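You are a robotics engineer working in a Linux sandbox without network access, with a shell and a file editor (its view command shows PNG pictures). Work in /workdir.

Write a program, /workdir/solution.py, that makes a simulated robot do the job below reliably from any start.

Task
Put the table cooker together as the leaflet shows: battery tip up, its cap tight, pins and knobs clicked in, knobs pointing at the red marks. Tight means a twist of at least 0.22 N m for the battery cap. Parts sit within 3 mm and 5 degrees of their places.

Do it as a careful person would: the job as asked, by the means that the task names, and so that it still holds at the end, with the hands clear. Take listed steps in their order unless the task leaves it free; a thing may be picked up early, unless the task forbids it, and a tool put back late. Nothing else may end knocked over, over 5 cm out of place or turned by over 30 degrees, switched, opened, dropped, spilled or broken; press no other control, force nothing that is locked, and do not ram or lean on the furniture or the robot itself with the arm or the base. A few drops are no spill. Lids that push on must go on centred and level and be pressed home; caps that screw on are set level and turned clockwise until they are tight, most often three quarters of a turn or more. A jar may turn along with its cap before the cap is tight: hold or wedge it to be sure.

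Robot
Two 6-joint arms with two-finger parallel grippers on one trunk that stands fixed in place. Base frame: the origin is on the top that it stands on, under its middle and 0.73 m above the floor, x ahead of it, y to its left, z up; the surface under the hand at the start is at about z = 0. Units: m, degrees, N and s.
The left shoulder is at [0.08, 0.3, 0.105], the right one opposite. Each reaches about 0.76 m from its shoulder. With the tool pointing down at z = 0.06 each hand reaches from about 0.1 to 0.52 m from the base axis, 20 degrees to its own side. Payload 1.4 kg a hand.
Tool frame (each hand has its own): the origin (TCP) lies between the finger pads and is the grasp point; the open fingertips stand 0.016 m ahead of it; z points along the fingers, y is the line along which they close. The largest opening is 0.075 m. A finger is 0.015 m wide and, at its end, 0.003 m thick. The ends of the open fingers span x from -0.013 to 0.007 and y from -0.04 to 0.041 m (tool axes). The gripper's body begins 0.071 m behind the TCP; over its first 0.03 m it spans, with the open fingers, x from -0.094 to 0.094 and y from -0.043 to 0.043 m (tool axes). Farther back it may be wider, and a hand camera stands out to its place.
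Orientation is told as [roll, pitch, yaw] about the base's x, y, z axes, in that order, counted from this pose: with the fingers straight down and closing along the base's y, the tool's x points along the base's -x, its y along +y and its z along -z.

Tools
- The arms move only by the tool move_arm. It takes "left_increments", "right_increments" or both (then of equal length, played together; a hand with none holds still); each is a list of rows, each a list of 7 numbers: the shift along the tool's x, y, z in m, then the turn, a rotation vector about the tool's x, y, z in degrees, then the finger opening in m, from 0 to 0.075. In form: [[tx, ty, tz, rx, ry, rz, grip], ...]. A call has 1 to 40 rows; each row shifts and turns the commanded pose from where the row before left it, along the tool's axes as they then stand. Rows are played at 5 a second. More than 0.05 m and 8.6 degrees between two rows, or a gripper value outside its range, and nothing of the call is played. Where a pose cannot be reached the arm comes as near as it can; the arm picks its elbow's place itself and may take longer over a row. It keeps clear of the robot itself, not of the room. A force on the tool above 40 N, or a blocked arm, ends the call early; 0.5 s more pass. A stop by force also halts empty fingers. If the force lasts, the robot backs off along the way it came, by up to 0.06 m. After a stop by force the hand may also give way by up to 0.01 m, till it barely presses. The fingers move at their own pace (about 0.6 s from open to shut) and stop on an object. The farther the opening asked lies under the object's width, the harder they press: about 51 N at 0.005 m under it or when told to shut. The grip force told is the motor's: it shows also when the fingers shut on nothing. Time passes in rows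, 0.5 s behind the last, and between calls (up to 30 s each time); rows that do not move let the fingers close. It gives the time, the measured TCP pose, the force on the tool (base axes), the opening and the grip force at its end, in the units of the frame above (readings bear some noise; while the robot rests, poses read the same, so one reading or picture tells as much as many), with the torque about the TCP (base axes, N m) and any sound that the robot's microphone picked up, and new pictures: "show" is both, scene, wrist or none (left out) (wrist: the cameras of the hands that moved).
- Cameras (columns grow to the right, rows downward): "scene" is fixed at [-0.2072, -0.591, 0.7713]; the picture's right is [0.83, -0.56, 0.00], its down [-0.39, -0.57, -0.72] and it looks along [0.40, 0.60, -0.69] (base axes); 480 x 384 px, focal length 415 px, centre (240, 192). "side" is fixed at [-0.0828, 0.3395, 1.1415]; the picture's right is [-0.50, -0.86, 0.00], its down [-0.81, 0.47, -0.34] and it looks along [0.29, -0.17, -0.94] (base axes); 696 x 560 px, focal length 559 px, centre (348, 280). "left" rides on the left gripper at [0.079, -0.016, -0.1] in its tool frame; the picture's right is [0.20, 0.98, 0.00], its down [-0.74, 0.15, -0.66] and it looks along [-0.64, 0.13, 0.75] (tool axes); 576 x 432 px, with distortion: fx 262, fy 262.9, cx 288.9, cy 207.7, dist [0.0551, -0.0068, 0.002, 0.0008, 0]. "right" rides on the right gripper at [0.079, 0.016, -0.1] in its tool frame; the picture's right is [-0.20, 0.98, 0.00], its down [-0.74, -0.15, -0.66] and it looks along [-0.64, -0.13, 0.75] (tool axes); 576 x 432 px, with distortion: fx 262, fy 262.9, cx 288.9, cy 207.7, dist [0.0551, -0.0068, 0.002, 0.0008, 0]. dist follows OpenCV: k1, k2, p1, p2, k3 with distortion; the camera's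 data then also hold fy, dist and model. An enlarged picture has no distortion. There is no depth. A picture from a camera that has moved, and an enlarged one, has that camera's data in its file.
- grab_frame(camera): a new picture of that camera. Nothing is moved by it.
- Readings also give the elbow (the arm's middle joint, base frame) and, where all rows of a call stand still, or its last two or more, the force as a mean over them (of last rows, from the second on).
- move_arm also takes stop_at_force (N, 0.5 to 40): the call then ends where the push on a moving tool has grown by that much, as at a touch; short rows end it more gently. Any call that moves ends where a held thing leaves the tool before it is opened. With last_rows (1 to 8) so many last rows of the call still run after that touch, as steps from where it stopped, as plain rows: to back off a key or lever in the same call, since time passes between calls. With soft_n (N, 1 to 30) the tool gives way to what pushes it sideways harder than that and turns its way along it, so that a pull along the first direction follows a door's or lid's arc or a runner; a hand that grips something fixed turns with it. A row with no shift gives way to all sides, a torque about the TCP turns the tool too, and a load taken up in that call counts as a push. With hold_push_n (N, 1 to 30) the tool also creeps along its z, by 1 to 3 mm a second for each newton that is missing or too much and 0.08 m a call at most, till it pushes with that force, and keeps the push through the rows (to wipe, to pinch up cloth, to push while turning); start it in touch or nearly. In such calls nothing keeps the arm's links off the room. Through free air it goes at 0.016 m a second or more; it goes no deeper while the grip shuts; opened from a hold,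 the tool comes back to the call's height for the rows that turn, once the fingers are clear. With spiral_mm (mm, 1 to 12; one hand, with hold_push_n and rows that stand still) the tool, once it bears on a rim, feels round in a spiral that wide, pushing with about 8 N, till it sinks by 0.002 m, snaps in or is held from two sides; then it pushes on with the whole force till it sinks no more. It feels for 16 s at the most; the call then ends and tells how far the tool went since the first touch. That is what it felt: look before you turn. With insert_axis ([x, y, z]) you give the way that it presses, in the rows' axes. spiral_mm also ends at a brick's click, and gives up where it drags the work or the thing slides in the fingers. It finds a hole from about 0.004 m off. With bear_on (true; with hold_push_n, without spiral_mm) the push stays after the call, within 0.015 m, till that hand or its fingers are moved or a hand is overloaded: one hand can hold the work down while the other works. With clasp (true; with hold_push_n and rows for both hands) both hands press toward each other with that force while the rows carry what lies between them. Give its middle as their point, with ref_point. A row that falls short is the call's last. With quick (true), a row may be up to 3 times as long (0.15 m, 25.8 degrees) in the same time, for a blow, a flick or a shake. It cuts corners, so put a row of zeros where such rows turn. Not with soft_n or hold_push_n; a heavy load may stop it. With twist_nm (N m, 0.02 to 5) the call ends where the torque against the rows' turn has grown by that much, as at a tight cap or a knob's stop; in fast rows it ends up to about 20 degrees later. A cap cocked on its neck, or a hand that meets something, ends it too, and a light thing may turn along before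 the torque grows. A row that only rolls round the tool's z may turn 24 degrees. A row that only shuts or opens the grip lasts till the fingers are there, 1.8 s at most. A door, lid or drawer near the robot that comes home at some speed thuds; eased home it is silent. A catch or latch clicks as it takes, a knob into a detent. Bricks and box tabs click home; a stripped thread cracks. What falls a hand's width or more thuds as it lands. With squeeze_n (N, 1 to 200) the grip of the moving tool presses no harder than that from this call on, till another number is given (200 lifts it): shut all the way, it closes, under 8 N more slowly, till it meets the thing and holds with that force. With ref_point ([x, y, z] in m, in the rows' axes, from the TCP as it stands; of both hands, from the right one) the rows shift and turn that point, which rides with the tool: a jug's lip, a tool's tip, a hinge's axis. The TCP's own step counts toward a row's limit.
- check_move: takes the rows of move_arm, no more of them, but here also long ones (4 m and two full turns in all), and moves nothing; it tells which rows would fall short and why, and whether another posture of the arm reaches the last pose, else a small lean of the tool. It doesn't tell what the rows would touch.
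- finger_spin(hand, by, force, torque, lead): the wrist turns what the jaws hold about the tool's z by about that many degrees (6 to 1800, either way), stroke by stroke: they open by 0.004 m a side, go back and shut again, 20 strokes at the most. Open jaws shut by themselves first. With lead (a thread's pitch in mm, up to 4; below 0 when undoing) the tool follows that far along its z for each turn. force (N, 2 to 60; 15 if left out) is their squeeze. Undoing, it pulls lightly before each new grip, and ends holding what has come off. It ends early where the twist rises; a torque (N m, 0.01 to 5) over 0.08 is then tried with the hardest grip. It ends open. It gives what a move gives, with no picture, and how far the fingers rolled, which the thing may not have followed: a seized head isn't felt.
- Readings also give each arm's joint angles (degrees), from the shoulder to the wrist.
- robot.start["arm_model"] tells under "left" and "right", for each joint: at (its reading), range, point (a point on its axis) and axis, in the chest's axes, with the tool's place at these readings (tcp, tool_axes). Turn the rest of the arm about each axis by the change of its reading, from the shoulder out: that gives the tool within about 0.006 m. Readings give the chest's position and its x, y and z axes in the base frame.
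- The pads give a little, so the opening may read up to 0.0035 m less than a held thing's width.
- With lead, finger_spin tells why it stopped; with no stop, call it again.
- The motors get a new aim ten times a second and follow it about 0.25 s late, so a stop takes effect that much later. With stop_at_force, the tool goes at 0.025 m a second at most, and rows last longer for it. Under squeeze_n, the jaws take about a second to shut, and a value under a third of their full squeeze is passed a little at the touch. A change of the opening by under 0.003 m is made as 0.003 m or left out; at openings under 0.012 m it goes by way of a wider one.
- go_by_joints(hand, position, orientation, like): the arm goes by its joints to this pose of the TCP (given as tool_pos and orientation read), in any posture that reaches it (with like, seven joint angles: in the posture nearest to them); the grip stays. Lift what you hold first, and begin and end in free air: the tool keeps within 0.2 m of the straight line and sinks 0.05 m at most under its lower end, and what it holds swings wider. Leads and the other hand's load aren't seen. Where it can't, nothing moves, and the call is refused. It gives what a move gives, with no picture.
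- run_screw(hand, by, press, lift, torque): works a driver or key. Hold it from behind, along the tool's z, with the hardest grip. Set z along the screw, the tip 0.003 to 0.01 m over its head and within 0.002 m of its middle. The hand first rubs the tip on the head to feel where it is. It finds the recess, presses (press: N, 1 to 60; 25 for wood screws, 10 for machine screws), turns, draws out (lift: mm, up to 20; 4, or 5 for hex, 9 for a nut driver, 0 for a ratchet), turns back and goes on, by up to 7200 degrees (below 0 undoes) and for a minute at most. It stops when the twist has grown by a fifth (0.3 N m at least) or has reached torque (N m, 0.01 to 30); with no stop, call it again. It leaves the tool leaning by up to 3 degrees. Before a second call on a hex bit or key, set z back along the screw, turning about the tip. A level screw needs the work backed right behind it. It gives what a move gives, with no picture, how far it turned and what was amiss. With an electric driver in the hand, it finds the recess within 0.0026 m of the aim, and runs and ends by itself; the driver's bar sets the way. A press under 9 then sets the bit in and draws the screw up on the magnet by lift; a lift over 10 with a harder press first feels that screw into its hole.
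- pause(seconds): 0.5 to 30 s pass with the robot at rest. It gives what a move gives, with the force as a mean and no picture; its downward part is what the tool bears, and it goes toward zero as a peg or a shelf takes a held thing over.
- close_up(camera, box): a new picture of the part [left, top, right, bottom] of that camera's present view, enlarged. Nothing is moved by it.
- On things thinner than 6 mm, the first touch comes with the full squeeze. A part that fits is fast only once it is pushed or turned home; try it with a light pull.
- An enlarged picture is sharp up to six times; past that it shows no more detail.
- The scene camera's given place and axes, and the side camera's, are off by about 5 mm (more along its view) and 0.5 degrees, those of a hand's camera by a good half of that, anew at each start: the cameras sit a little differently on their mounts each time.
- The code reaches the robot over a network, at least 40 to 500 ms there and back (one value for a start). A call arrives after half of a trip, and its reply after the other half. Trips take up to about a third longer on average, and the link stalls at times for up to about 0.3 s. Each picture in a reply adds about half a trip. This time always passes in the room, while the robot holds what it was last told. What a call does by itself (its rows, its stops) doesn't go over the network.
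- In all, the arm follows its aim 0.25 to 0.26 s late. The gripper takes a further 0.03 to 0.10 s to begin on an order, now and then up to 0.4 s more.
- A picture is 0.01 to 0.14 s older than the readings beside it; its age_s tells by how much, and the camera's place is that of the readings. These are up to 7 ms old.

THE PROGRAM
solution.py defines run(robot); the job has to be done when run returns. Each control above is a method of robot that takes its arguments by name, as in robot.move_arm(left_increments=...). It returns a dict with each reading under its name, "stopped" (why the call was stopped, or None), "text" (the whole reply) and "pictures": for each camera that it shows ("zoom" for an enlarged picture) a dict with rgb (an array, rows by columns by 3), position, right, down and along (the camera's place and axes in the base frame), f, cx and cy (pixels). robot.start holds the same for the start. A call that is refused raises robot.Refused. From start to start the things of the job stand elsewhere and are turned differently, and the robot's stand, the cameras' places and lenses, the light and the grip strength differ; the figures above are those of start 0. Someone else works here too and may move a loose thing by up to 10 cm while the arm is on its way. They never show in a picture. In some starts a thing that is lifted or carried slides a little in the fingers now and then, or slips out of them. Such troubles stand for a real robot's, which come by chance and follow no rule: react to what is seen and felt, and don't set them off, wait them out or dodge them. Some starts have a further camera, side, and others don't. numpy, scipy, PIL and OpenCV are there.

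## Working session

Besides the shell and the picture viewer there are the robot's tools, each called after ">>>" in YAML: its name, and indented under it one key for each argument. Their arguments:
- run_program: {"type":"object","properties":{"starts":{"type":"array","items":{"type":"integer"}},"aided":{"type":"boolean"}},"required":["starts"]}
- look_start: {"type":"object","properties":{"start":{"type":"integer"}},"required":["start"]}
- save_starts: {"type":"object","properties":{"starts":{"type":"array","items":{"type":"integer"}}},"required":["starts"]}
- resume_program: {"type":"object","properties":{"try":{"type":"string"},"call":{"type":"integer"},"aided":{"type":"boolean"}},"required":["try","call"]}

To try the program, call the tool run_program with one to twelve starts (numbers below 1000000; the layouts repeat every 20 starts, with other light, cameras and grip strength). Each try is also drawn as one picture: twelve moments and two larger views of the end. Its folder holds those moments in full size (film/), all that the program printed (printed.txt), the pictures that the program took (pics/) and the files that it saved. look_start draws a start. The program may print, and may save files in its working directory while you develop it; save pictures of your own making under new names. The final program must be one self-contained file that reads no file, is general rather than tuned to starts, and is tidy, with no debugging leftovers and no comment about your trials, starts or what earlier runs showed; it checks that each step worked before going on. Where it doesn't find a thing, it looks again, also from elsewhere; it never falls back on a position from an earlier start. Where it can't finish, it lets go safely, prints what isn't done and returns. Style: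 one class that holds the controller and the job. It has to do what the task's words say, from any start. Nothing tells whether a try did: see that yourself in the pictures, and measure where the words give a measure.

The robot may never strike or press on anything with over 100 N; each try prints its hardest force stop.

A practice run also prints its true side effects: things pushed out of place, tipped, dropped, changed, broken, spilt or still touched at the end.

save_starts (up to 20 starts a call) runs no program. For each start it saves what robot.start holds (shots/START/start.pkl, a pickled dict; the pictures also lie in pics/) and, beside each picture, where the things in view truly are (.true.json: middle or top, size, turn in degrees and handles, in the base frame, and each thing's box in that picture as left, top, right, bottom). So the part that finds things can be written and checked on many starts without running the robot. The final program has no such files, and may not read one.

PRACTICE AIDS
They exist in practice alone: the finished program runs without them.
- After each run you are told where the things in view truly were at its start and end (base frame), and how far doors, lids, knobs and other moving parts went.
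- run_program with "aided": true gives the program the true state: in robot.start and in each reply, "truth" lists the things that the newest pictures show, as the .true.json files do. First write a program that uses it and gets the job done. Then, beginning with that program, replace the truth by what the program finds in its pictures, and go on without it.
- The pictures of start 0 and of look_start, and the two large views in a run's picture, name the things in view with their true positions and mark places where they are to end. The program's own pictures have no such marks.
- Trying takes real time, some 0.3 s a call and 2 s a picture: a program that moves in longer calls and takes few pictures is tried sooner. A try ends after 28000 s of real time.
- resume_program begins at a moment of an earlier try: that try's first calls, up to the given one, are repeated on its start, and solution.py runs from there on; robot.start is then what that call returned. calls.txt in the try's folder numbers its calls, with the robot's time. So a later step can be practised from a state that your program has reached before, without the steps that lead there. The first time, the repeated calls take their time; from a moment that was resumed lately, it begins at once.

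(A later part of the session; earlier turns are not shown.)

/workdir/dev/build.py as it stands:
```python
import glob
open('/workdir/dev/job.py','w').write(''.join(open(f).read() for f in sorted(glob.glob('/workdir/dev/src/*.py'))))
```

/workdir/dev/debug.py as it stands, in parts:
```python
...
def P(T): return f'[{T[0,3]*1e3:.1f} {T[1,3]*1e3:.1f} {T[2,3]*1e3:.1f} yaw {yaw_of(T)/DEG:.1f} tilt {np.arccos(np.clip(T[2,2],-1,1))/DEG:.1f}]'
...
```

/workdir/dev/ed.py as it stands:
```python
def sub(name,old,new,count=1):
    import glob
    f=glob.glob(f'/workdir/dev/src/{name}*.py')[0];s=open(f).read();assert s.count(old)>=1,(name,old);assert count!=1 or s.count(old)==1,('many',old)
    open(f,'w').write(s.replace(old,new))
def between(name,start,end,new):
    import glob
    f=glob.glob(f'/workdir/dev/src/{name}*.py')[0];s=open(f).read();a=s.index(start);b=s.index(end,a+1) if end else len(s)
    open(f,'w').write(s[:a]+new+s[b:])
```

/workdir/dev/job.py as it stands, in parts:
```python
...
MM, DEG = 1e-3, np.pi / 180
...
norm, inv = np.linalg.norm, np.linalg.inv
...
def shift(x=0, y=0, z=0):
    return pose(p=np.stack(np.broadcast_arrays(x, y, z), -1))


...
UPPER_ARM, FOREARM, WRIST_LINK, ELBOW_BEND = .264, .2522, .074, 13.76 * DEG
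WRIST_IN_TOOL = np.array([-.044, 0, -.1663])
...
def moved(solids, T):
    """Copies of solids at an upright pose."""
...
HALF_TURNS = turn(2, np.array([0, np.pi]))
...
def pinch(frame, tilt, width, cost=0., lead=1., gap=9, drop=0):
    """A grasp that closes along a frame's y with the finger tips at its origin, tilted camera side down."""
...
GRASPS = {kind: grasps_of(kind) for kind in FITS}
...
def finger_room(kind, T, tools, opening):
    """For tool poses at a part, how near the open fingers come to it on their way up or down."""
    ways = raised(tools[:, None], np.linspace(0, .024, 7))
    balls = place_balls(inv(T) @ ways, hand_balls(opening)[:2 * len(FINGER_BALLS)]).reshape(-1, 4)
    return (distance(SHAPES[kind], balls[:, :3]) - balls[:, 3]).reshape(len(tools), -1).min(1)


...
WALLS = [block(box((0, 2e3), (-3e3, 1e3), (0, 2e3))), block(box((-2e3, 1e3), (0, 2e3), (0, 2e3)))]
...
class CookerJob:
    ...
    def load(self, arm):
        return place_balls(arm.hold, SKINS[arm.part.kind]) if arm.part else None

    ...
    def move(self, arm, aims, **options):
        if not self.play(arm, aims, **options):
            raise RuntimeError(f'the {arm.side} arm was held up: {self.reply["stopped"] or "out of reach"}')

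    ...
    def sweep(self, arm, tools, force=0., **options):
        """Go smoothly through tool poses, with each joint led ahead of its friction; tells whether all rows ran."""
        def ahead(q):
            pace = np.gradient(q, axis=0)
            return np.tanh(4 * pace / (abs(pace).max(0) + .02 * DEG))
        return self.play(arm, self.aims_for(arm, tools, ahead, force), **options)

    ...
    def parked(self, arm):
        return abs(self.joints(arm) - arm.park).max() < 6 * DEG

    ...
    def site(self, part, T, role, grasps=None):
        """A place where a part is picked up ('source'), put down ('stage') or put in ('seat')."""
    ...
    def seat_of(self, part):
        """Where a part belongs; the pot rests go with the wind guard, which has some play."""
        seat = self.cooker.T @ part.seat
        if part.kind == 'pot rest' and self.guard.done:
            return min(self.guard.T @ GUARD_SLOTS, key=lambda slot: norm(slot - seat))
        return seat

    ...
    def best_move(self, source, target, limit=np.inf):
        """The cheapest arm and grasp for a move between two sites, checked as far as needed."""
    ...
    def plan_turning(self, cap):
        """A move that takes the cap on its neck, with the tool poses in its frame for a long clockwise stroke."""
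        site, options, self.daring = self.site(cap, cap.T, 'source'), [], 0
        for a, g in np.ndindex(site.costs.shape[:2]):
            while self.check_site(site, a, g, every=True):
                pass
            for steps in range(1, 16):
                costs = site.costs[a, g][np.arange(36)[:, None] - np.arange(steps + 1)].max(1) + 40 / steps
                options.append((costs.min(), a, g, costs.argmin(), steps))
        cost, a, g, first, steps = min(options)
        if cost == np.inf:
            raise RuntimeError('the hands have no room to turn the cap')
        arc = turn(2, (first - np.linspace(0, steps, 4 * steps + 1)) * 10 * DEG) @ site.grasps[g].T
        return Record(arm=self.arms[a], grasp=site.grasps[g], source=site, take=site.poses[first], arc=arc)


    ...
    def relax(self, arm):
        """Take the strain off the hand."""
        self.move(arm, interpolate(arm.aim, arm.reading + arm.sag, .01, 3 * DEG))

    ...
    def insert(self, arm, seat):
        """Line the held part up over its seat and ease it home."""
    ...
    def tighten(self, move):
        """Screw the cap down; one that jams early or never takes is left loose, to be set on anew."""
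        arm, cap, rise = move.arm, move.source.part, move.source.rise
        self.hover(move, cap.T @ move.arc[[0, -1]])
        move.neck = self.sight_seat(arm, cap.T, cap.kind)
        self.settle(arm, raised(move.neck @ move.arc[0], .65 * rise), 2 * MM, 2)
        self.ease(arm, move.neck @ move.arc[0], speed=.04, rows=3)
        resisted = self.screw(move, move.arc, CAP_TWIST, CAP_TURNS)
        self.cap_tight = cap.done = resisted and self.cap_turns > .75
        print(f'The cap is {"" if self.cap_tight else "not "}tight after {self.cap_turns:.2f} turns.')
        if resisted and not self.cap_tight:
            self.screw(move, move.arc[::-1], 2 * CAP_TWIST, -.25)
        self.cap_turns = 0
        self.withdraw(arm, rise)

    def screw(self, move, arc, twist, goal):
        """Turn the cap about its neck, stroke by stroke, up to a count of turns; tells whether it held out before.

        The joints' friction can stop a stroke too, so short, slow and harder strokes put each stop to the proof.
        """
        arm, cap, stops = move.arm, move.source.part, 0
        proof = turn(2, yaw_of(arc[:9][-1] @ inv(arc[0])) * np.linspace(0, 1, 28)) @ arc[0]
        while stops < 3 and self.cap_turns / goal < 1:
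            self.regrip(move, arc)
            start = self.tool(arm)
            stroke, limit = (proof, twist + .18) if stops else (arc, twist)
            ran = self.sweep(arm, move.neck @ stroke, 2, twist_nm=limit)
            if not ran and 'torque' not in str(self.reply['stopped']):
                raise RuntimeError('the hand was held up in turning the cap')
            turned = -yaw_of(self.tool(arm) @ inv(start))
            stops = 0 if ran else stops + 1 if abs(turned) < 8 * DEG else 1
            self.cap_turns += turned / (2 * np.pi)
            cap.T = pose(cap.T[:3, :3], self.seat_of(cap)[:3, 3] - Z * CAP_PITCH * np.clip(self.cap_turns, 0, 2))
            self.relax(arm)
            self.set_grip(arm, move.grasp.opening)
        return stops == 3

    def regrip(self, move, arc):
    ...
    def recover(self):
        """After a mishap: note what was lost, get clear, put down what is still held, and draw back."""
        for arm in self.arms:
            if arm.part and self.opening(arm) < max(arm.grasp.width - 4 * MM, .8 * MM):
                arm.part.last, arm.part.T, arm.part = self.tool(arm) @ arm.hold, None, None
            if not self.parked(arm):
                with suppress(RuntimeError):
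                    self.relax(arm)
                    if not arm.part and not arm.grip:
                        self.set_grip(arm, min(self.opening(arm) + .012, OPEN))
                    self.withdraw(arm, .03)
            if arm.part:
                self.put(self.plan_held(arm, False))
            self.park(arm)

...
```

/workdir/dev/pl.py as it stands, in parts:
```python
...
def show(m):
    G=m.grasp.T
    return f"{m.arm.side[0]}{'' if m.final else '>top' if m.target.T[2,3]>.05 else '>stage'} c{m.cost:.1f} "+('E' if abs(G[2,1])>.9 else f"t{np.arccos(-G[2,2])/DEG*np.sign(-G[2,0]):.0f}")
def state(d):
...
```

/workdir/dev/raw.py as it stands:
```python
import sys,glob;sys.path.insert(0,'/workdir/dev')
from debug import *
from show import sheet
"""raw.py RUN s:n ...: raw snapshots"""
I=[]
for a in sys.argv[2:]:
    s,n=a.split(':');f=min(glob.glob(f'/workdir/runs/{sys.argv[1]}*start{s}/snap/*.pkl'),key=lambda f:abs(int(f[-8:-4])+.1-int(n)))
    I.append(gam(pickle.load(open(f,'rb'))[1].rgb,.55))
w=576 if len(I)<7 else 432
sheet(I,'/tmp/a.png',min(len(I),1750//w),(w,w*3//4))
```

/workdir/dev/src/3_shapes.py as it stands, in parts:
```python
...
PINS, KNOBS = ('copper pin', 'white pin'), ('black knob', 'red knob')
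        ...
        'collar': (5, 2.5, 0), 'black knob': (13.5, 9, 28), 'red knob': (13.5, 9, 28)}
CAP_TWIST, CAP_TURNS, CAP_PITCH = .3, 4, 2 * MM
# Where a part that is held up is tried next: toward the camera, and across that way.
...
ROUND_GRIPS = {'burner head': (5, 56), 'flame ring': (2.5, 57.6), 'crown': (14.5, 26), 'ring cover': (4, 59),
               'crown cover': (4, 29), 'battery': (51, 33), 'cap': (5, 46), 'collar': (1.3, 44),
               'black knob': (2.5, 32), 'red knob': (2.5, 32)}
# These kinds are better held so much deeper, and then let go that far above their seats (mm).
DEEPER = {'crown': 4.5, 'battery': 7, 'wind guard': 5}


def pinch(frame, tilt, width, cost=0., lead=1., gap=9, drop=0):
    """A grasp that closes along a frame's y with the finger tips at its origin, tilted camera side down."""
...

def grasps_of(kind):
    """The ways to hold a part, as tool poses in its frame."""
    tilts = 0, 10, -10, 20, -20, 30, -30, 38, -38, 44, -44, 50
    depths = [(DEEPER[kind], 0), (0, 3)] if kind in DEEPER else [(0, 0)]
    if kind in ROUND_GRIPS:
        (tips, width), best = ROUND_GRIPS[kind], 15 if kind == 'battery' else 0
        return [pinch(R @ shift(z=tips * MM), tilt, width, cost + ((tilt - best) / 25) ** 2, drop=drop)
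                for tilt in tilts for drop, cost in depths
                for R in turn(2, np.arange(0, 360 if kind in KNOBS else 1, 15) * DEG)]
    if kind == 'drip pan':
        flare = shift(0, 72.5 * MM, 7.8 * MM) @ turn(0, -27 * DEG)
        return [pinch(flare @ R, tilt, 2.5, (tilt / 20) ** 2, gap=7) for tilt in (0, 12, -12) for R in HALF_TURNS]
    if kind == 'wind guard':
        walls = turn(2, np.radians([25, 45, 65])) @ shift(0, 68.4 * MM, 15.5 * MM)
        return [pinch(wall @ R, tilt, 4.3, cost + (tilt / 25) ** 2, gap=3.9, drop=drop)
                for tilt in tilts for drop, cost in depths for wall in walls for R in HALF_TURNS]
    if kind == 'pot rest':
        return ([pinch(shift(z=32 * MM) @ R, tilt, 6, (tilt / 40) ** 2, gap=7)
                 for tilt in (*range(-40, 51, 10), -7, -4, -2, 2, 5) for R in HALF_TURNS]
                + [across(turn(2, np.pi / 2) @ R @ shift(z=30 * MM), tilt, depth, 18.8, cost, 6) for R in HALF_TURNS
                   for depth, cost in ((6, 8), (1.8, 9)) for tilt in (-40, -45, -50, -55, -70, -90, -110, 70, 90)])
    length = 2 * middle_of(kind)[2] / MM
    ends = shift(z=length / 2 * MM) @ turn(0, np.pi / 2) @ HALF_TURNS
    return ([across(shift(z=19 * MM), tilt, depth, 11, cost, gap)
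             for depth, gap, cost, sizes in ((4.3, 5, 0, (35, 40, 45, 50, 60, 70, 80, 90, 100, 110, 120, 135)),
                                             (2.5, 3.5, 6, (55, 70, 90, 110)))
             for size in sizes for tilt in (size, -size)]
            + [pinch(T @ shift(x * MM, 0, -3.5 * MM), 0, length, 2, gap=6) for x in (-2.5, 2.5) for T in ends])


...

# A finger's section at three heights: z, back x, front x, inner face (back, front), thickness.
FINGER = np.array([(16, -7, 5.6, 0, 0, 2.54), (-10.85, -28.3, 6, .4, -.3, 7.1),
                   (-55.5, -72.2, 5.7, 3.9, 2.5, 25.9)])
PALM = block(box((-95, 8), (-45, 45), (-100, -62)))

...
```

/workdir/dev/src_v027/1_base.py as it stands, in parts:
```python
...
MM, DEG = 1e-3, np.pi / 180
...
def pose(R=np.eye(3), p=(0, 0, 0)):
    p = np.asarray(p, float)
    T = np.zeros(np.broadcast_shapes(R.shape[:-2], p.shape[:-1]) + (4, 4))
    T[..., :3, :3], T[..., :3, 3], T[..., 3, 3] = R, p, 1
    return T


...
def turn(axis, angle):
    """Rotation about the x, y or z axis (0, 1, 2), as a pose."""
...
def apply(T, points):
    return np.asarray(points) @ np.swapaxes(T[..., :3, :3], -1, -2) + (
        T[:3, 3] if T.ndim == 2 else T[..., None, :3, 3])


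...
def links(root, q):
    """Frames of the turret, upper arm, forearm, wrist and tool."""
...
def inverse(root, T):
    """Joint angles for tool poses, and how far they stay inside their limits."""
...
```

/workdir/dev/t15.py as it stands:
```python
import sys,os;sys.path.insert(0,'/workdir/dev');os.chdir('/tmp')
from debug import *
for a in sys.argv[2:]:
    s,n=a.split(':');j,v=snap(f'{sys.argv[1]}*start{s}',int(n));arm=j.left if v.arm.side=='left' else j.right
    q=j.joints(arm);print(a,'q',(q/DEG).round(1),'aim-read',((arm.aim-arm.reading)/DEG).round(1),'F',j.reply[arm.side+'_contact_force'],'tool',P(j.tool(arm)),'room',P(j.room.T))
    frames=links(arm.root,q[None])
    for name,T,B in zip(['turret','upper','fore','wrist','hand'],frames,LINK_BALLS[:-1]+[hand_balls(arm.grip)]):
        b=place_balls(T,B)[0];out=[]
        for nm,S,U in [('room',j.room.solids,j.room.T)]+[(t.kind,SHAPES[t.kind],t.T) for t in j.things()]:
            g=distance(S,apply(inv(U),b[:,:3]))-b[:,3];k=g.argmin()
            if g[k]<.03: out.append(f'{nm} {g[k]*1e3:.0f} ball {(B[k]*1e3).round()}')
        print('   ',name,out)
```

View /workdir/runs/028_start200/film.png

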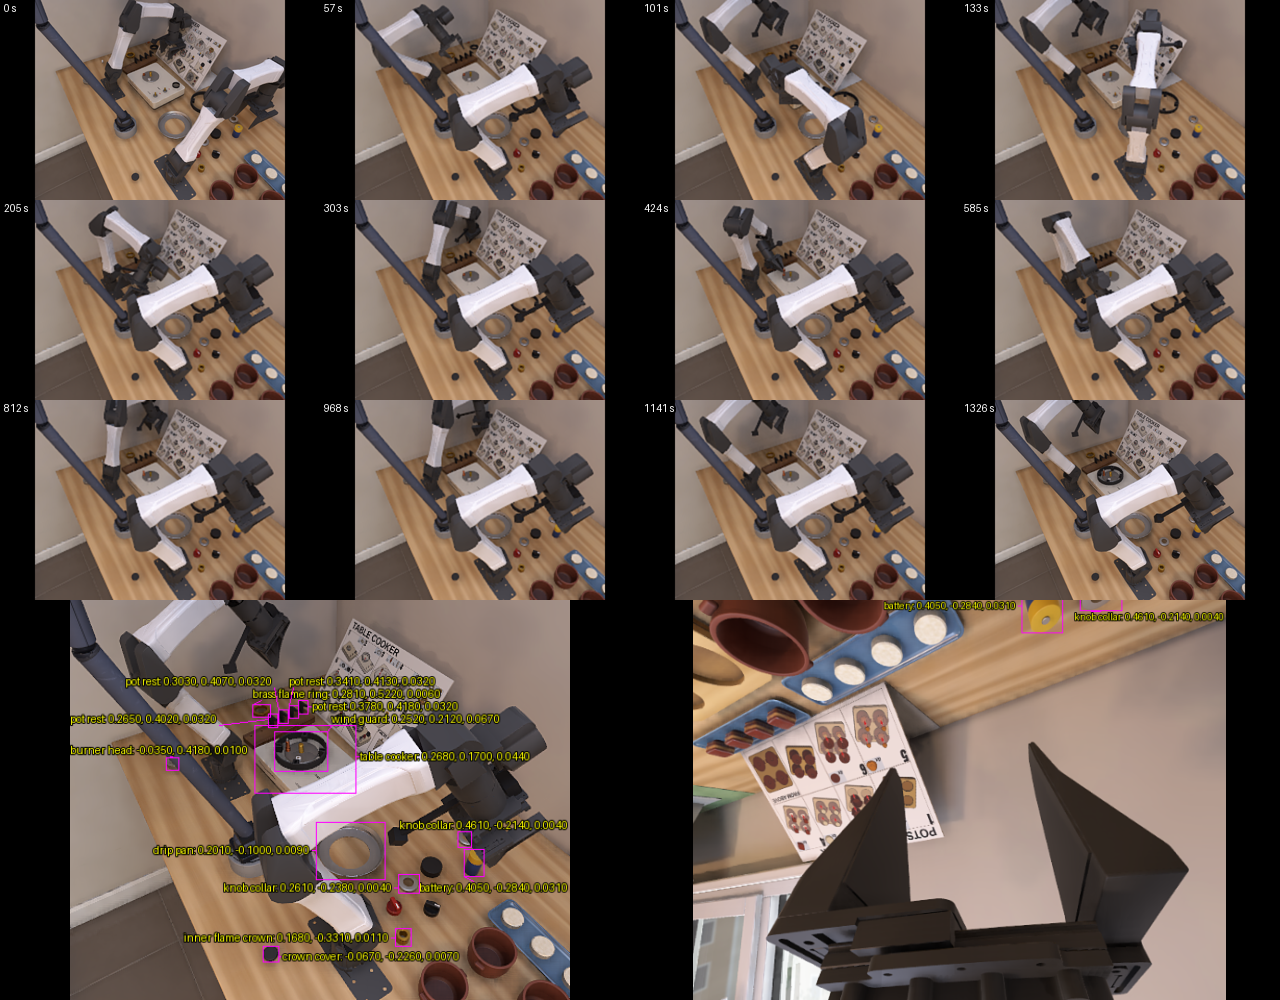

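```bash
cd /workdir/dev; ls ../runs/028_start200/snap | awk -F. '$1>130 && $1<350' | tr '\n' ' '; awk '$1>=339 && $1<=348' ../runs/028_start200/log.txt | cut -c1-170; python raw.py 028 200:138 200:142 200:148 200:344 200:348; timeout 60 python t15.py 028 200:138 200:142 200:148
```

```text
0138.pkl 0142.pkl 0148.pkl 0152.pkl 0165.pkl 0169.pkl 0174.pkl 0178.pkl 0179.pkl 0182.pkl 0183.pkl 0233.pkl 0234.pkl 0248.pkl 0249.pkl 0268.pkl 0282.pkl 0285.pkl 0291.pkl 0295.pkl 0296.pkl 0299.pkl 0300.pkl 0338.pkl 0339.pkl 0344.pkl 0348.pkl  339    SEATED copper pin v339 score 0.87 [ 0.5  0.6 -1.3  0.9 -2.2  0. ]
 339   < put True cpu 2.3
 339  < advance None cpu 3.8
 339 < fit_part None cpu 12.0
 339 CHECKPOINT 01 real 945 cpu 64 clock 750.4 rss 383 at 19:16:18
 339 > fit_part ring cover[455.3 526.4 0.0 yaw 0.0 tilt 0.0] 
 339  > advance ring cover[455.3 526.4 0.0 yaw 0.0 tilt 0.0] 
 339   PLAN ring cover  left final=True c2.1 t10 [455.3 526.4 0.0 yaw 50.0 tilt 0.0] -> [255.2 211.4 84.0 yaw 3.7 tilt 0.0] cpu 0
 339   > pick  
 339    > approach  
 343     > sight_part left ring cover[455.3 526.4 0.0 yaw 0.0 tilt 0.0] [455.3 526.4 0.0 yaw 0.0 tilt 0.0] 0.022 
 344      match ring cover v344 merit 0.08 score 0.11
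 344   < pick False cpu 1.4
 344  > advance ring cover 
 344   > search_round ring cover [0.46 0.53 0.  ] 
 344    > look_at arr(36, 3) 
 347    < look_at left cpu 0.1
 348    match fallen ring cover v348 merit 0.70 score 0.79 [511.1 499.0 0.9 yaw -14.7 tilt 0.6] cpu 7
 348   < search_round None cpu 6.8
 348   > search arr(200, 304) (ring cover[511.1 499.0 0.0 yaw -14.7 tilt 0.0]) 2 
 348   > search arr(200, 304) (ring cover[511.1 499.0 0.0 yaw -14.7 tilt 0.0]) 4 
 348   > search arr(200, 304) (ring cover[511.1 499.0 0.0 yaw -14.7 tilt 0.0]) 8 
 348   > search arr(200, 304) (ring cover[511.1 499.0 0.0 yaw -14.7 tilt 0.0]) 25 
 348  ! advance: RuntimeError('the hands cannot get at the ring cover')
 348  > recover  
200:138 q [30.8 30.8 83.1 40.5 -7.9 30.1] aim-read [ 0.6  1.4 -1.5 -0.9 -0.8  0.7] F [-7.3, -6.3, -1.9] tool [448.5 574.6 57.6 yaw 179.4 tilt 153.2] room [622.3 620.7 0.0 yaw 0.2 tilt 0.0]
    turret ['cooker 29 ball [  8.   0. -32.  48.]']
    upper []
    fore []
    wrist ['room 28 ball [78.  0.  0. 38.]']
    hand ['room 24 ball [ -8.  27. -82.  23.]']
200:142 q [32.8 35.8 83.6 34.1 -8.4 31.5] aim-read [ 0.1  0.  -0.3 -0.3 -0.1  0. ] F [-3.5, -2.8, -0.2] tool [452.7 599.3 23.5 yaw 179.9 tilt 152.1] room [622.3 620.7 0.0 yaw 0.2 tilt 0.0]
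    turret ['cooker 30 ball [  8.   0. -32.  48.]']
    upper []
    fore []
    wrist ['room 5 ball [78.  0.  0. 38.]']
    hand ['room 2 ball [ -8.  27. -82.  23.]', 'copper pin 3 ball [  4. -10.  15.   1.]', 'ring cover 29 ball [  1. -15. -20.   5.]']
200:148 q [32.6 34.3 77.6 41.4 -8.7 31.2] aim-read [ 0.   0.1 -0.4  0.1  0.2  0.4] F [-4.8, -3.0, -1.9] tool [453.9 599.5 59.6 yaw -179.9 tilt 151.9] room [622.3 620.7 0.0 yaw 0.2 tilt 0.0]
    turret ['cooker 30 ball [  8.   0. -32.  48.]']
    upper []
    fore []
    wrist ['room 6 ball [78.  0.  0. 38.]']
    hand ['room 2 ball [ -8.  27. -82.  23.]']
```

View /tmp/a.png

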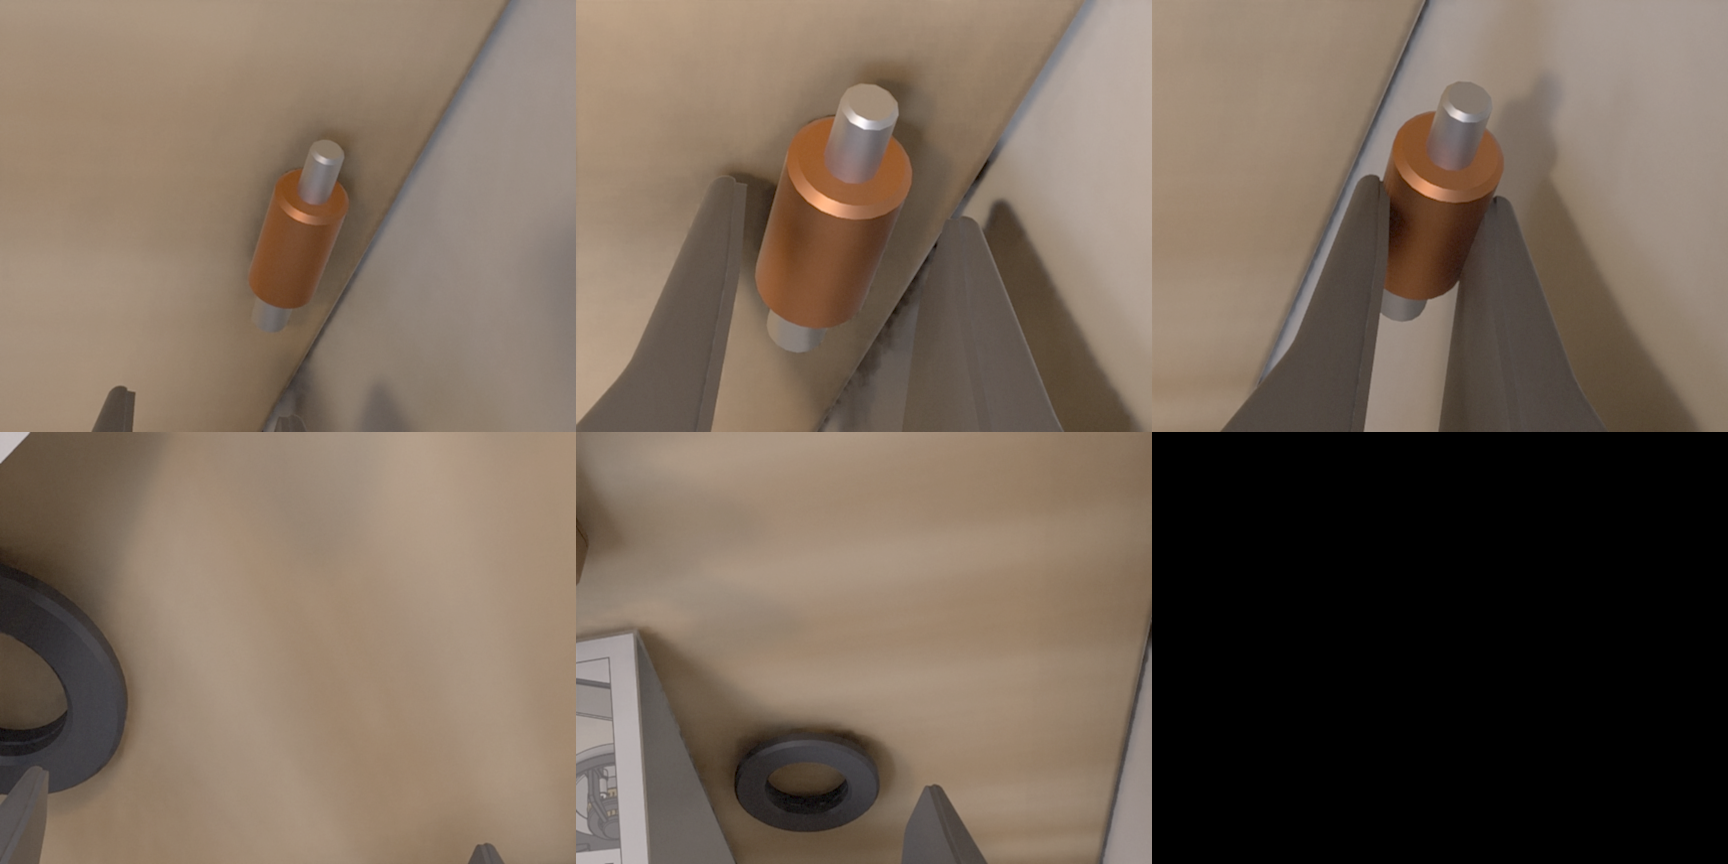

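```bash
cd /workdir/dev; grep -n "def finger_room" -A10 src/*.py; grep -n "def symmetries" -A8 src/*.py; sed -n 55,82p src/3_shapes.py; cat > t19.py <<'EOF'
import sys,os;sys.path.insert(0,'/workdir/dev');os.chdir('/tmp')
from pl import *
import job
j=load('/workdir/runs/028_start200/ck_01.pkl');p=j.parts[6]
for a in j.arms: a.reading=a.park-a.zero
tilts = 0, 10, -10, 20, -20, 30, -30, 38, -38, 44, -44, 50
job.GRASPS['ring cover']+=[pinch(shift(0,22*MM,4*MM)@R,t,14.6,8+(t/25)**2,gap=5) for t in tilts for R in HALF_TURNS]
for w in (8,0):
  j.room.solids=WALLS+[s for y in (-w*MM,w*MM) for s in moved(j.room.screens[2:],shift(y=y))]
  for x,y in [(.512,.4995),(.54,.52),(.48,.495),(.55,.57),(.46,.585)]:
    p.T=shift(x,y);t=time.time();r=None
    for j.daring in (0,2.5*MM,5*MM):
        s=j.site(p,p.T,'source');m=j.best_move(s,s)
        if m: break
    print(w,x,y,m and (show(m),m.grasp.width,j.daring,P(m.take@m.grasp.T)),round(time.time()-t,1),flush=True)
EOF
timeout 110 python t19.py
```

```text
src/3_shapes.py:373:def finger_room(kind, T, tools, opening):
src/3_shapes.py-374-    """For tool poses at a part, how near the open fingers come to it on their way up or down."""
src/3_shapes.py-375-    ways = raised(tools[:, None], np.linspace(0, .024, 7))
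src/3_shapes.py-376-    balls = place_balls(inv(T) @ ways, hand_balls(opening)[:2 * len(FINGER_BALLS)]).reshape(-1, 4)
src/3_shapes.py-377-    return (distance(SHAPES[kind], balls[:, :3]) - balls[:, 3]).reshape(len(tools), -1).min(1)
src/3_shapes.py-378-
src/3_shapes.py-379-
src/3_shapes.py-380-# What the robot keeps apart by itself: turret, upper arm and forearm from the hand, and base plate from the fingers.
src/3_shapes.py-381-INNER_BALLS = [np.array([(14, 33, -108, 46), (14, -33, -108, 46), (23, 0, 0, 42), (3, 0, -32, 42)]) * MM,
src/3_shapes.py-382-               beads((16, 0, 13), (220, 0, 13), 52), LINK_BALLS[2][:-2] - [0, 0, 0, 4 * MM]]
src/3_shapes.py-383-OUTER_BALLS = np.array([(x, sign * y, z, r) for sign in (1, -1) for x, y, z, r in (
src/3_shapes.py:95:def symmetries(kind, T):
src/3_shapes.py-96-    """The poses that leave a part as it is at T."""
src/3_shapes.py-97-    step = TURN_STEP.get(kind, 10)
src/3_shapes.py-98-    return T @ turn(2, np.arange(0, 360, step) * DEG)
src/3_shapes.py-99-
src/3_shapes.py-100-
src/3_shapes.py-101-def unturned(kind, T, like):
src/3_shapes.py-102-    """The pose T of a round part, turned about its own axis as little as may be from another pose."""
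src/3_shapes.py-103-    return T if kind in TURN_STEP else pose((swing(like[:3, 2], T[:3, 2]) @ like)[:3, :3], T[:3, 3])
    'cooker': cooker_shape(),
    'rack': [block(slab((-154.7, 79.2), (-47.3, 16.5), (0, RACK_TOP), 5.5, .85), 'brown')],
    'drip pan': [turned([(47.15, 0), (73.1, 0), (73.1, 9.6), (79.5, 18), (78.2, 18), (72.4, 9.6),
                         (72.4, 1.3), (47.15, 1.3)], 'light')],
    'copper pin': pin_shape('copper', 2.4, 36.8),
    'white pin': pin_shape('light', 1, 34.8),
    'burner head': [turned([(7.45, 0), (27, 0), (28, 1), (28, 15), (27, 16), (20, 16), (20, 19.3),
                            (19.3, 20), (17.7, 20), (17, 19.3), (17, 16), (8.45, 16), (7.45, 15)], 'light')],
    'flame ring': [turned(tube(20.3, 28.8, 0, 12, .85, .85, .9), 'brass')],
    'crown': [turned(tube(7.45, 13, 0, 22, .8, .8, .8), 'brass')],
    'ring cover': [turned([(18.5, 5), (28, 5), (29.5, 6.5), (29.5, 10.5), (28, 12), (18.5, 12), (17, 10.5),
                           (17, 6.5)], 'dark'), turned(tube(17, 19.5, 0, 5), 'dark')],
    'crown cover': [turned(tube(0, 14.5, 6, 14, 1.5, 0, 1.5), 'dark'), turned(tube(0, 6.75, 0, 6), 'dark')],
    'wind guard': guard_shape(),
    'pot rest': rest_shape(),
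    'battery': [turned(tube(0, 16.5, 0, 41.6), 'blue'), turned(tube(0, 16.5, 41.6, 58.5, .5), 'brass'),
                turned(tube(0, 4.5, 58.5, 61), None)],
    'cap': [turned(tube(0, 23.05, 0, 18, .9), 'dark')],
    'collar': [turned(tube(11.55, 22, 0, 8, 1.8), 'light', smooth=(2, 3))],
    'black knob': knob_shape('dark'),
    'red knob': knob_shape('red'),
}
HALF_TURNS = turn(2, np.array([0, np.pi]))
RACK_PITCH = 38 * MM
RACK_SLOTS = shift((np.arange(4) - 1.5) * RACK_PITCH, -1.5 * MM, 4 * MM) @ turn(2, -np.pi / 2)
GUARD_SLOTS = turn(2, np.arange(4) * np.pi / 2) @ shift(-60 * MM, 0, 6.7 * MM)
FULL_RACK = SHAPES['rack'] + [solid for T in RACK_SLOTS for solid in moved(SHAPES['pot rest'], T)]

8 0.512 0.4995 ('l>stage c18.8 t44', 0.0146, 0, '[506.9 522.7 19.4 yaw 170.0 tilt 136.0]') 1.1
8 0.54 0.52 ('l>stage c11.4 t30', 0.0146, 0, '[530.7 540.7 20.7 yaw -170.0 tilt 150.0]') 0.5
8 0.48 0.495 ('l>stage c19.6 t44', 0.0146, 0.0025, '[474.9 518.2 19.4 yaw 170.0 tilt 136.0]') 3.0
8 0.55 0.57 ('l>stage c12.7 t30', 0.0146, 0, '[548.3 547.4 20.7 yaw -170.0 tilt 150.0]') 0.3
8 0.46 0.585 ('l>stage c15.6 t44', 0.0146, 0, '[463.1 561.4 19.4 yaw -150.0 tilt 136.0]') 1.0
0 0.512 0.4995 ('l>stage c11.4 t20', 0.0146, 0, '[508.1 521.5 21.0 yaw 180.0 tilt 160.0]') 0.7
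0 0.54 0.52 ('l>stage c11.1 t30', 0.0146, 0, '[527.2 538.8 20.7 yaw -160.0 tilt 150.0]') 0.5
0 0.48 0.495 ('l>stage c12.3 t10', 0.0146, 0, '[477.7 517.0 20.7 yaw 180.0 tilt 170.0]') 1.2
0 0.55 0.57 ('l>stage c12.7 t30', 0.0146, 0, '[548.3 547.4 20.7 yaw -170.0 tilt 150.0]') 0.3
0 0.46 0.585 ('l>stage c15.6 t44', 0.0146, 0, '[463.1 561.4 19.4 yaw -150.0 tilt 136.0]') 1.0
```

```bash
cd /workdir/dev; python - <<'EOF'
from ed import *
import re
f='/workdir/dev/src/3_shapes.py';s=open(f).read()
a=s.index("# A finger's section at three heights");b=s.index("PALM = block")
finger=s[a:b];s=s[:a]+s[b:]
s=s.replace("""DEEPER = {'crown': 4.5, 'battery': 7, 'wind guard': 5}
""","""DEEPER = {'crown': 4.5, 'battery': 7, 'wind guard': 5}
# These rings can also be taken by their wall, where there is no room round them: bore radius and height (mm).
BORES = {'flame ring': (20.3, 11.2), 'ring cover': (17, 10.5), 'collar': (11.55, 7)}
"""+finger)
s=s.replace('''def grasps_of(kind):''','''def by_wall(kind, half_turn, tilt):
    """A grasp on a ring's wall, in which the inner finger's edges bear on the bore."""
    (bore, top), outer = BORES[kind], ROUND_GRIPS[kind][1] / 2
    frame = half_turn @ shift(z=max(top - 6.5, 1.5) * MM)
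    rim = np.linspace(*[[(back, 0, z), (front, 0, z)] for z, back, front, *_ in FINGER[:2]]).reshape(-1, 3)
    x, _, z = apply(pinch(frame, tilt, 0).T, rim * MM).T / MM
    left, right = x[z < top].min(), x[z < top].max()
    inner = np.sqrt(bore ** 2 - (right - left) ** 2 / 4)
    frame = shift(-(left + right) / 2 * MM, (inner + outer) / 2 * MM) @ frame
    return pinch(frame, tilt, outer - inner, 9 + (tilt / 25) ** 2, gap=5)


def grasps_of(kind):''')
s=s.replace('''        return [pinch(R @ shift(z=tips * MM), tilt, width, cost + ((tilt - best) / 25) ** 2, drop=drop)
                for tilt in tilts for drop, cost in depths
                for R in turn(2, np.arange(0, 360 if kind in KNOBS else 1, 15) * DEG)]
''','''        return ([pinch(R @ shift(z=tips * MM), tilt, width, cost + ((tilt - best) / 25) ** 2, drop=drop)
                 for tilt in tilts for drop, cost in depths
                 for R in turn(2, np.arange(0, 360 if kind in KNOBS else 1, 15) * DEG)]
                + [by_wall(kind, R, tilt) for tilt in (0, 15, 30, 42, -12) for R in HALF_TURNS if kind in BORES])
''')
s=s.replace("CAP_TWIST, CAP_TURNS, CAP_PITCH = .3, 4, 2 * MM","# The twist that ends a stroke on the cap (N m), the turns that its thread takes, and its pitch.\nCAP_TWIST, CAP_THREAD, CAP_PITCH = .3, 2, 2 * MM")
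open(f,'w').write(s)
sub('9b',"CAP_TWIST, CAP_TURNS)","CAP_TWIST, 2 * CAP_THREAD)")
sub('9b',"np.clip(self.cap_turns, 0, 2))","np.clip(self.cap_turns, 0, CAP_THREAD))")
sub('9b',"""            cap.T = pose(cap.T[:3, :3], self.seat_of(cap)[:3, 3] - Z * CAP_PITCH * np.clip(self.cap_turns, 0, CAP_THREAD))
""","""            sunk = CAP_PITCH * np.clip(self.cap_turns, 0, CAP_THREAD)
            cap.T = pose(cap.T[:3, :3], self.seat_of(cap)[:3, 3] - Z * sunk)
""")
sub('9b',"""        The joints' friction can stop a stroke too, so short, slow and harder strokes put each stop to the proof.
""","""        The joints' friction can stop a stroke too, so short, slow and ever harder strokes put each stop to the proof,
        and more of them where the thread cannot be at its end yet.
""")
sub('9b',"""        while stops < 3 and self.cap_turns / goal < 1:
""","""        while self.cap_turns / goal < 1:
""")
sub('9b',"""            stroke, limit = (proof, twist + .18) if stops else (arc, twist)
            ran = self.sweep(arm, move.neck @ stroke, 2, twist_nm=limit)
""","""            ran = self.sweep(arm, move.neck @ (proof if stops else arc), 2, twist_nm=twist + .12 * stops)
""")
sub('9b',"""        return stops == 3
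""","""            if stops >= (3 if self.cap_turns > CAP_THREAD else 5):
                return True
        return False
""")
sub('9a',"""            for steps in range(1, 16):
                costs = site.costs[a, g][np.arange(36)[:, None] - np.arange(steps + 1)].max(1) + 40 / steps
""","""            # The twist is felt best where the wrist stands over the neck, so that the big joints hardly move.
            wrist = links(np.eye(4), inverse(self.arms[a].root, site.tools[g, 0])[0])[-2]
            for steps in range(1, 16):
                costs = site.costs[a, g][np.arange(36)[:, None] - np.arange(steps + 1)].max(1) + 40 / steps
""")
sub('9b',"""            if not self.parked(arm):
                with suppress(RuntimeError):
                    self.relax(arm)
""","""            if not self.parked(arm):
                with suppress(RuntimeError):
                    arm.sag = np.zeros(6)
                    self.relax(arm)
""")
EOF
grep -n "def links" -B22 -A45 src/1_base.py
```

```text
87-    return np.block([[R.T, R.T @ np.cross(np.eye(3), p).T], [np.zeros((3, 3)), R.T]])
88-
89-
90-def spread(shifts, turns, frame=np.eye(4)):
91-    """Covariance of a pose that is uncertain by so many mm and degrees in the given frame."""
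92-    sigma = np.r_[np.ones(3) * shifts * MM, np.ones(3) * turns * DEG]
93-    A = carry_over(inv(frame)) * sigma
94-    return A @ A.T
95-
96-
97-# ---------------------------------------------------------------- the arms
98-
99-SHOULDER = {'left': shift(.06, .3, .105), 'right': shift(.06, -.3, .105)}
100-UPPER_ARM, FOREARM, WRIST_LINK, ELBOW_BEND = .264, .2522, .074, 13.76 * DEG
101-WRIST_IN_TOOL = np.array([-.044, 0, -.1663])
102-DOWN = turn(1, np.pi)
103-JOINT_MIN = np.radians([-148, -88, 2, -88, -88, -118])
104-JOINT_MAX = np.radians([148, 118, 175, 88, 88, 118])
105-STIFFNESS = np.array([80, 80, 80, 10, 10, 10.])
106-OPEN = .075
107-
108-
109:def links(root, q):
110-    """Frames of the turret, upper arm, forearm, wrist and tool."""
111-    q0, q1, q2, q3, q4, q5 = np.moveaxis(q, -1, 0)
112-    turret = root @ turn(2, q0)
113-    upper = turret @ shift(.02) @ turn(1, q1 - np.pi / 2)
114-    fore = upper @ shift(UPPER_ARM) @ turn(1, q2 - ELBOW_BEND)
115-    wrist = fore @ shift(FOREARM) @ turn(1, q3 + ELBOW_BEND - np.pi / 2) @ shift(z=-WRIST_LINK)
116-    tool = wrist @ turn(0, -q4) @ turn(2, -q5) @ DOWN @ pose(p=-WRIST_IN_TOOL)
117-    return turret, upper, fore, wrist, tool
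118-
119-
120-def forward(root, q):
121-    return links(root, q)[-1]
122-
123-
124-def inverse(root, T):
125-    """Joint angles for tool poses, and how far they stay inside their limits."""
126-    T = inv(root) @ T
127-    wrist = T[..., :3, 3] + T[..., :3, :3] @ WRIST_IN_TOOL
128-    q0 = np.arctan2(wrist[..., 1], wrist[..., 0])
129-    M = turn(2, -q0) @ T @ DOWN
130-    pitch = np.arctan2(M[..., 0, 2], M[..., 2, 2])
131-    q4 = np.arcsin(np.clip(M[..., 1, 2], -1, 1))
132-    q5 = -np.arctan2(M[..., 1, 0], M[..., 1, 1])
133-    radius = norm(wrist[..., :2], axis=-1)
134-    r, z = radius - .02 + WRIST_LINK * np.sin(pitch), wrist[..., 2] + WRIST_LINK * np.cos(pitch)
135-    cosine = (r * r + z * z - UPPER_ARM ** 2 - FOREARM ** 2) / (2 * UPPER_ARM * FOREARM)
136-    bend = np.arccos(np.clip(cosine, -1, 1))
137-    q1 = np.pi / 2 - np.arctan2(z, r) - np.arctan2(FOREARM * np.sin(bend),
138-                                                   UPPER_ARM + FOREARM * np.cos(bend))
139-    q2 = bend + ELBOW_BEND
140-    q = np.stack([q0, q1, q2, pitch + np.pi - q1 - q2, q4, q5], -1)
141-    room = np.minimum(q - JOINT_MIN, JOINT_MAX - q).min(-1)
142-    return q, np.minimum.reduce([room, bend - .3, 10 * (radius - .06)])
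143-
144-
145-def push_lead(root, q, point):
146-    """How far the joints must be led beyond postures for a point of the tool to push down with one newton."""
147-    heights = apply(forward(root, q[..., None, :] + 1e-6 * np.eye(7, 6)), point[None])[..., 0, 2]
148-    return (heights[..., 6:] - heights[..., :6]) / 1e-6 / STIFFNESS
149-
150-
151-def shake(sizes):
152-    """Rows of a quick to and fro in all joints, in dead bands, that end on a zero."""
153-    return (sizes * np.resize([0, 1, 0, -1], len(sizes))[::-1])[:, None] * [1.3, 1, -1, 1, 1, 1]
154-
```

```bash
cd /workdir/dev; python - <<'EOF'
from ed import *
sub('9a',"""            wrist = links(np.eye(4), inverse(self.arms[a].root, site.tools[g, 0])[0])[-2]
""","""            site.costs[a, g] += (norm(apply(site.grasps[g].T, WRIST_IN_TOOL - WRIST_LINK * Z)[:2]) / .017) ** 2
""")
EOF
python build.py; python lint.py; cat > t20.py <<'EOF'
import sys,os,glob;sys.path.insert(0,'/workdir/dev');os.chdir('/tmp')
from pl import *
for k in BORES:
    for g in GRASPS[k][12:]: print(k,round(np.arccos(-g.T[2,2])/DEG*np.sign(-g.T[2,0])),'w',round(g.width*1e3,1),'room',(finger_room(k,np.eye(4),g.T[None],g.opening)*1e3).round(1),(finger_room(k,np.eye(4),g.T[None],g.width)*1e3).round(1),end=' | ')
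    print()
for d in sorted(glob.glob('/workdir/runs/027*')+glob.glob('/workdir/runs/028*')):
    j=state(d)
    for p in j.parts[:15]: p.T=j.seat_of(p);p.done=True
    m=j.plan_turning(j.parts[14]);print(int(d[-3:])%20,m.arm.side[0],len(m.arc)//4*10,round(np.arccos(-m.grasp.T[2,2])/DEG*np.sign(-m.grasp.T[2,0])),end=' | ',flush=True)
EOF
timeout 110 python t20.py; sed -i "s/^job.GRASPS.*$//" t19.py; sed -i "s/for w in (8,0)/for w in (8,)/" t19.py; timeout 60 python t19.py
```

```text
2704 lines
flame ring 0 w 10.5 room [4.4] [-0.] | flame ring 0 w 10.5 room [4.4] [-0.] | flame ring 15 w 10.0 room [4.8] [-0.] | flame ring 15 w 10.0 room [4.8] [-0.] | flame ring 30 w 9.9 room [4.9] [-0.] | flame ring 30 w 9.9 room [4.9] [-0.] | flame ring 42 w 8.7 room [2.3] [-1.2] | flame ring 42 w 8.7 room [2.3] [-1.2] | flame ring -12 w 11.1 room [3.6] [-0.] | flame ring -12 w 11.1 room [3.6] [-0.] | 
ring cover 0 w 14.9 room [3.8] [-0.] | ring cover 0 w 14.9 room [3.8] [-0.] | ring cover 15 w 14.3 room [4.5] [-0.] | ring cover 15 w 14.3 room [4.5] [-0.] | ring cover 30 w 14.1 room [4.7] [-0.] | ring cover 30 w 14.1 room [4.7] [-0.] | ring cover 42 w 12.8 room [1.6] [-1.5] | ring cover 42 w 12.8 room [1.6] [-1.5] | ring cover -12 w 15.7 room [2.6] [-0.] | ring cover -12 w 15.7 room [2.6] [-0.] | 
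collar 0 w 14.2 room [1.8] [-0.1] | collar 0 w 14.2 room [1.8] [-0.1] | collar 15 w 13.0 room [2.8] [-0.] | collar 15 w 13.0 room [2.8] [-0.] | collar 30 w 10.6 room [-0.8] [-2.1] | collar 30 w 10.6 room [-0.8] [-2.1] | collar 42 w 10.7 room [0.4] [-1.8] | collar 42 w 10.7 room [0.4] [-1.8] | collar -12 w 15.3 room [0.3] [-0.] | collar -12 w 15.3 room [0.3] [-0.] | 
0 l 150 10 | 1 l 150 10 | 2 l 150 10 | 4 l 150 10 | 5 l 90 10 | 6 l 150 10 | 7 l 150 10 | 8 l 140 10 | 13 l 150 10 | 15 l 150 10 | 16 l 150 10 | 17 l 150 10 | 0 l 150 10 | 2 l 150 10 | 3 l 150 10 | 5 l 90 10 | 7 l 150 10 | 8 l 140 10 | 11 l 140 10 | 14 l 150 10 | 17 l 150 10 | 19 l 150 10 | 2 l 150 10 | 8 l 140 10 | 8 0.512 0.4995 ('l>stage c15.0 t15', np.float64(0.014333024013689388), 0.0025, '[507.4 521.8 20.9 yaw 180.0 tilt 165.0]') 1.4
8 0.54 0.52 ('l>stage c12.3 t30', np.float64(0.014138974025808347), 0, '[529.4 540.9 20.7 yaw -170.0 tilt 150.0]') 0.3
8 0.48 0.495 ('l>stage c33.6 t0', np.float64(0.014916197480822522), 0, '[457.8 495.8 20.0 yaw -100.0 tilt 180.0]') 1.0
8 0.55 0.57 ('l>stage c13.6 t30', np.float64(0.014138974025808347), 0, '[547.2 546.7 20.7 yaw -170.0 tilt 150.0]') 0.2
8 0.46 0.585 ('l>stage c17.0 t42', np.float64(0.012763543501011936), 0, '[468.5 563.2 19.6 yaw -150.0 tilt 138.0]') 0.7
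```

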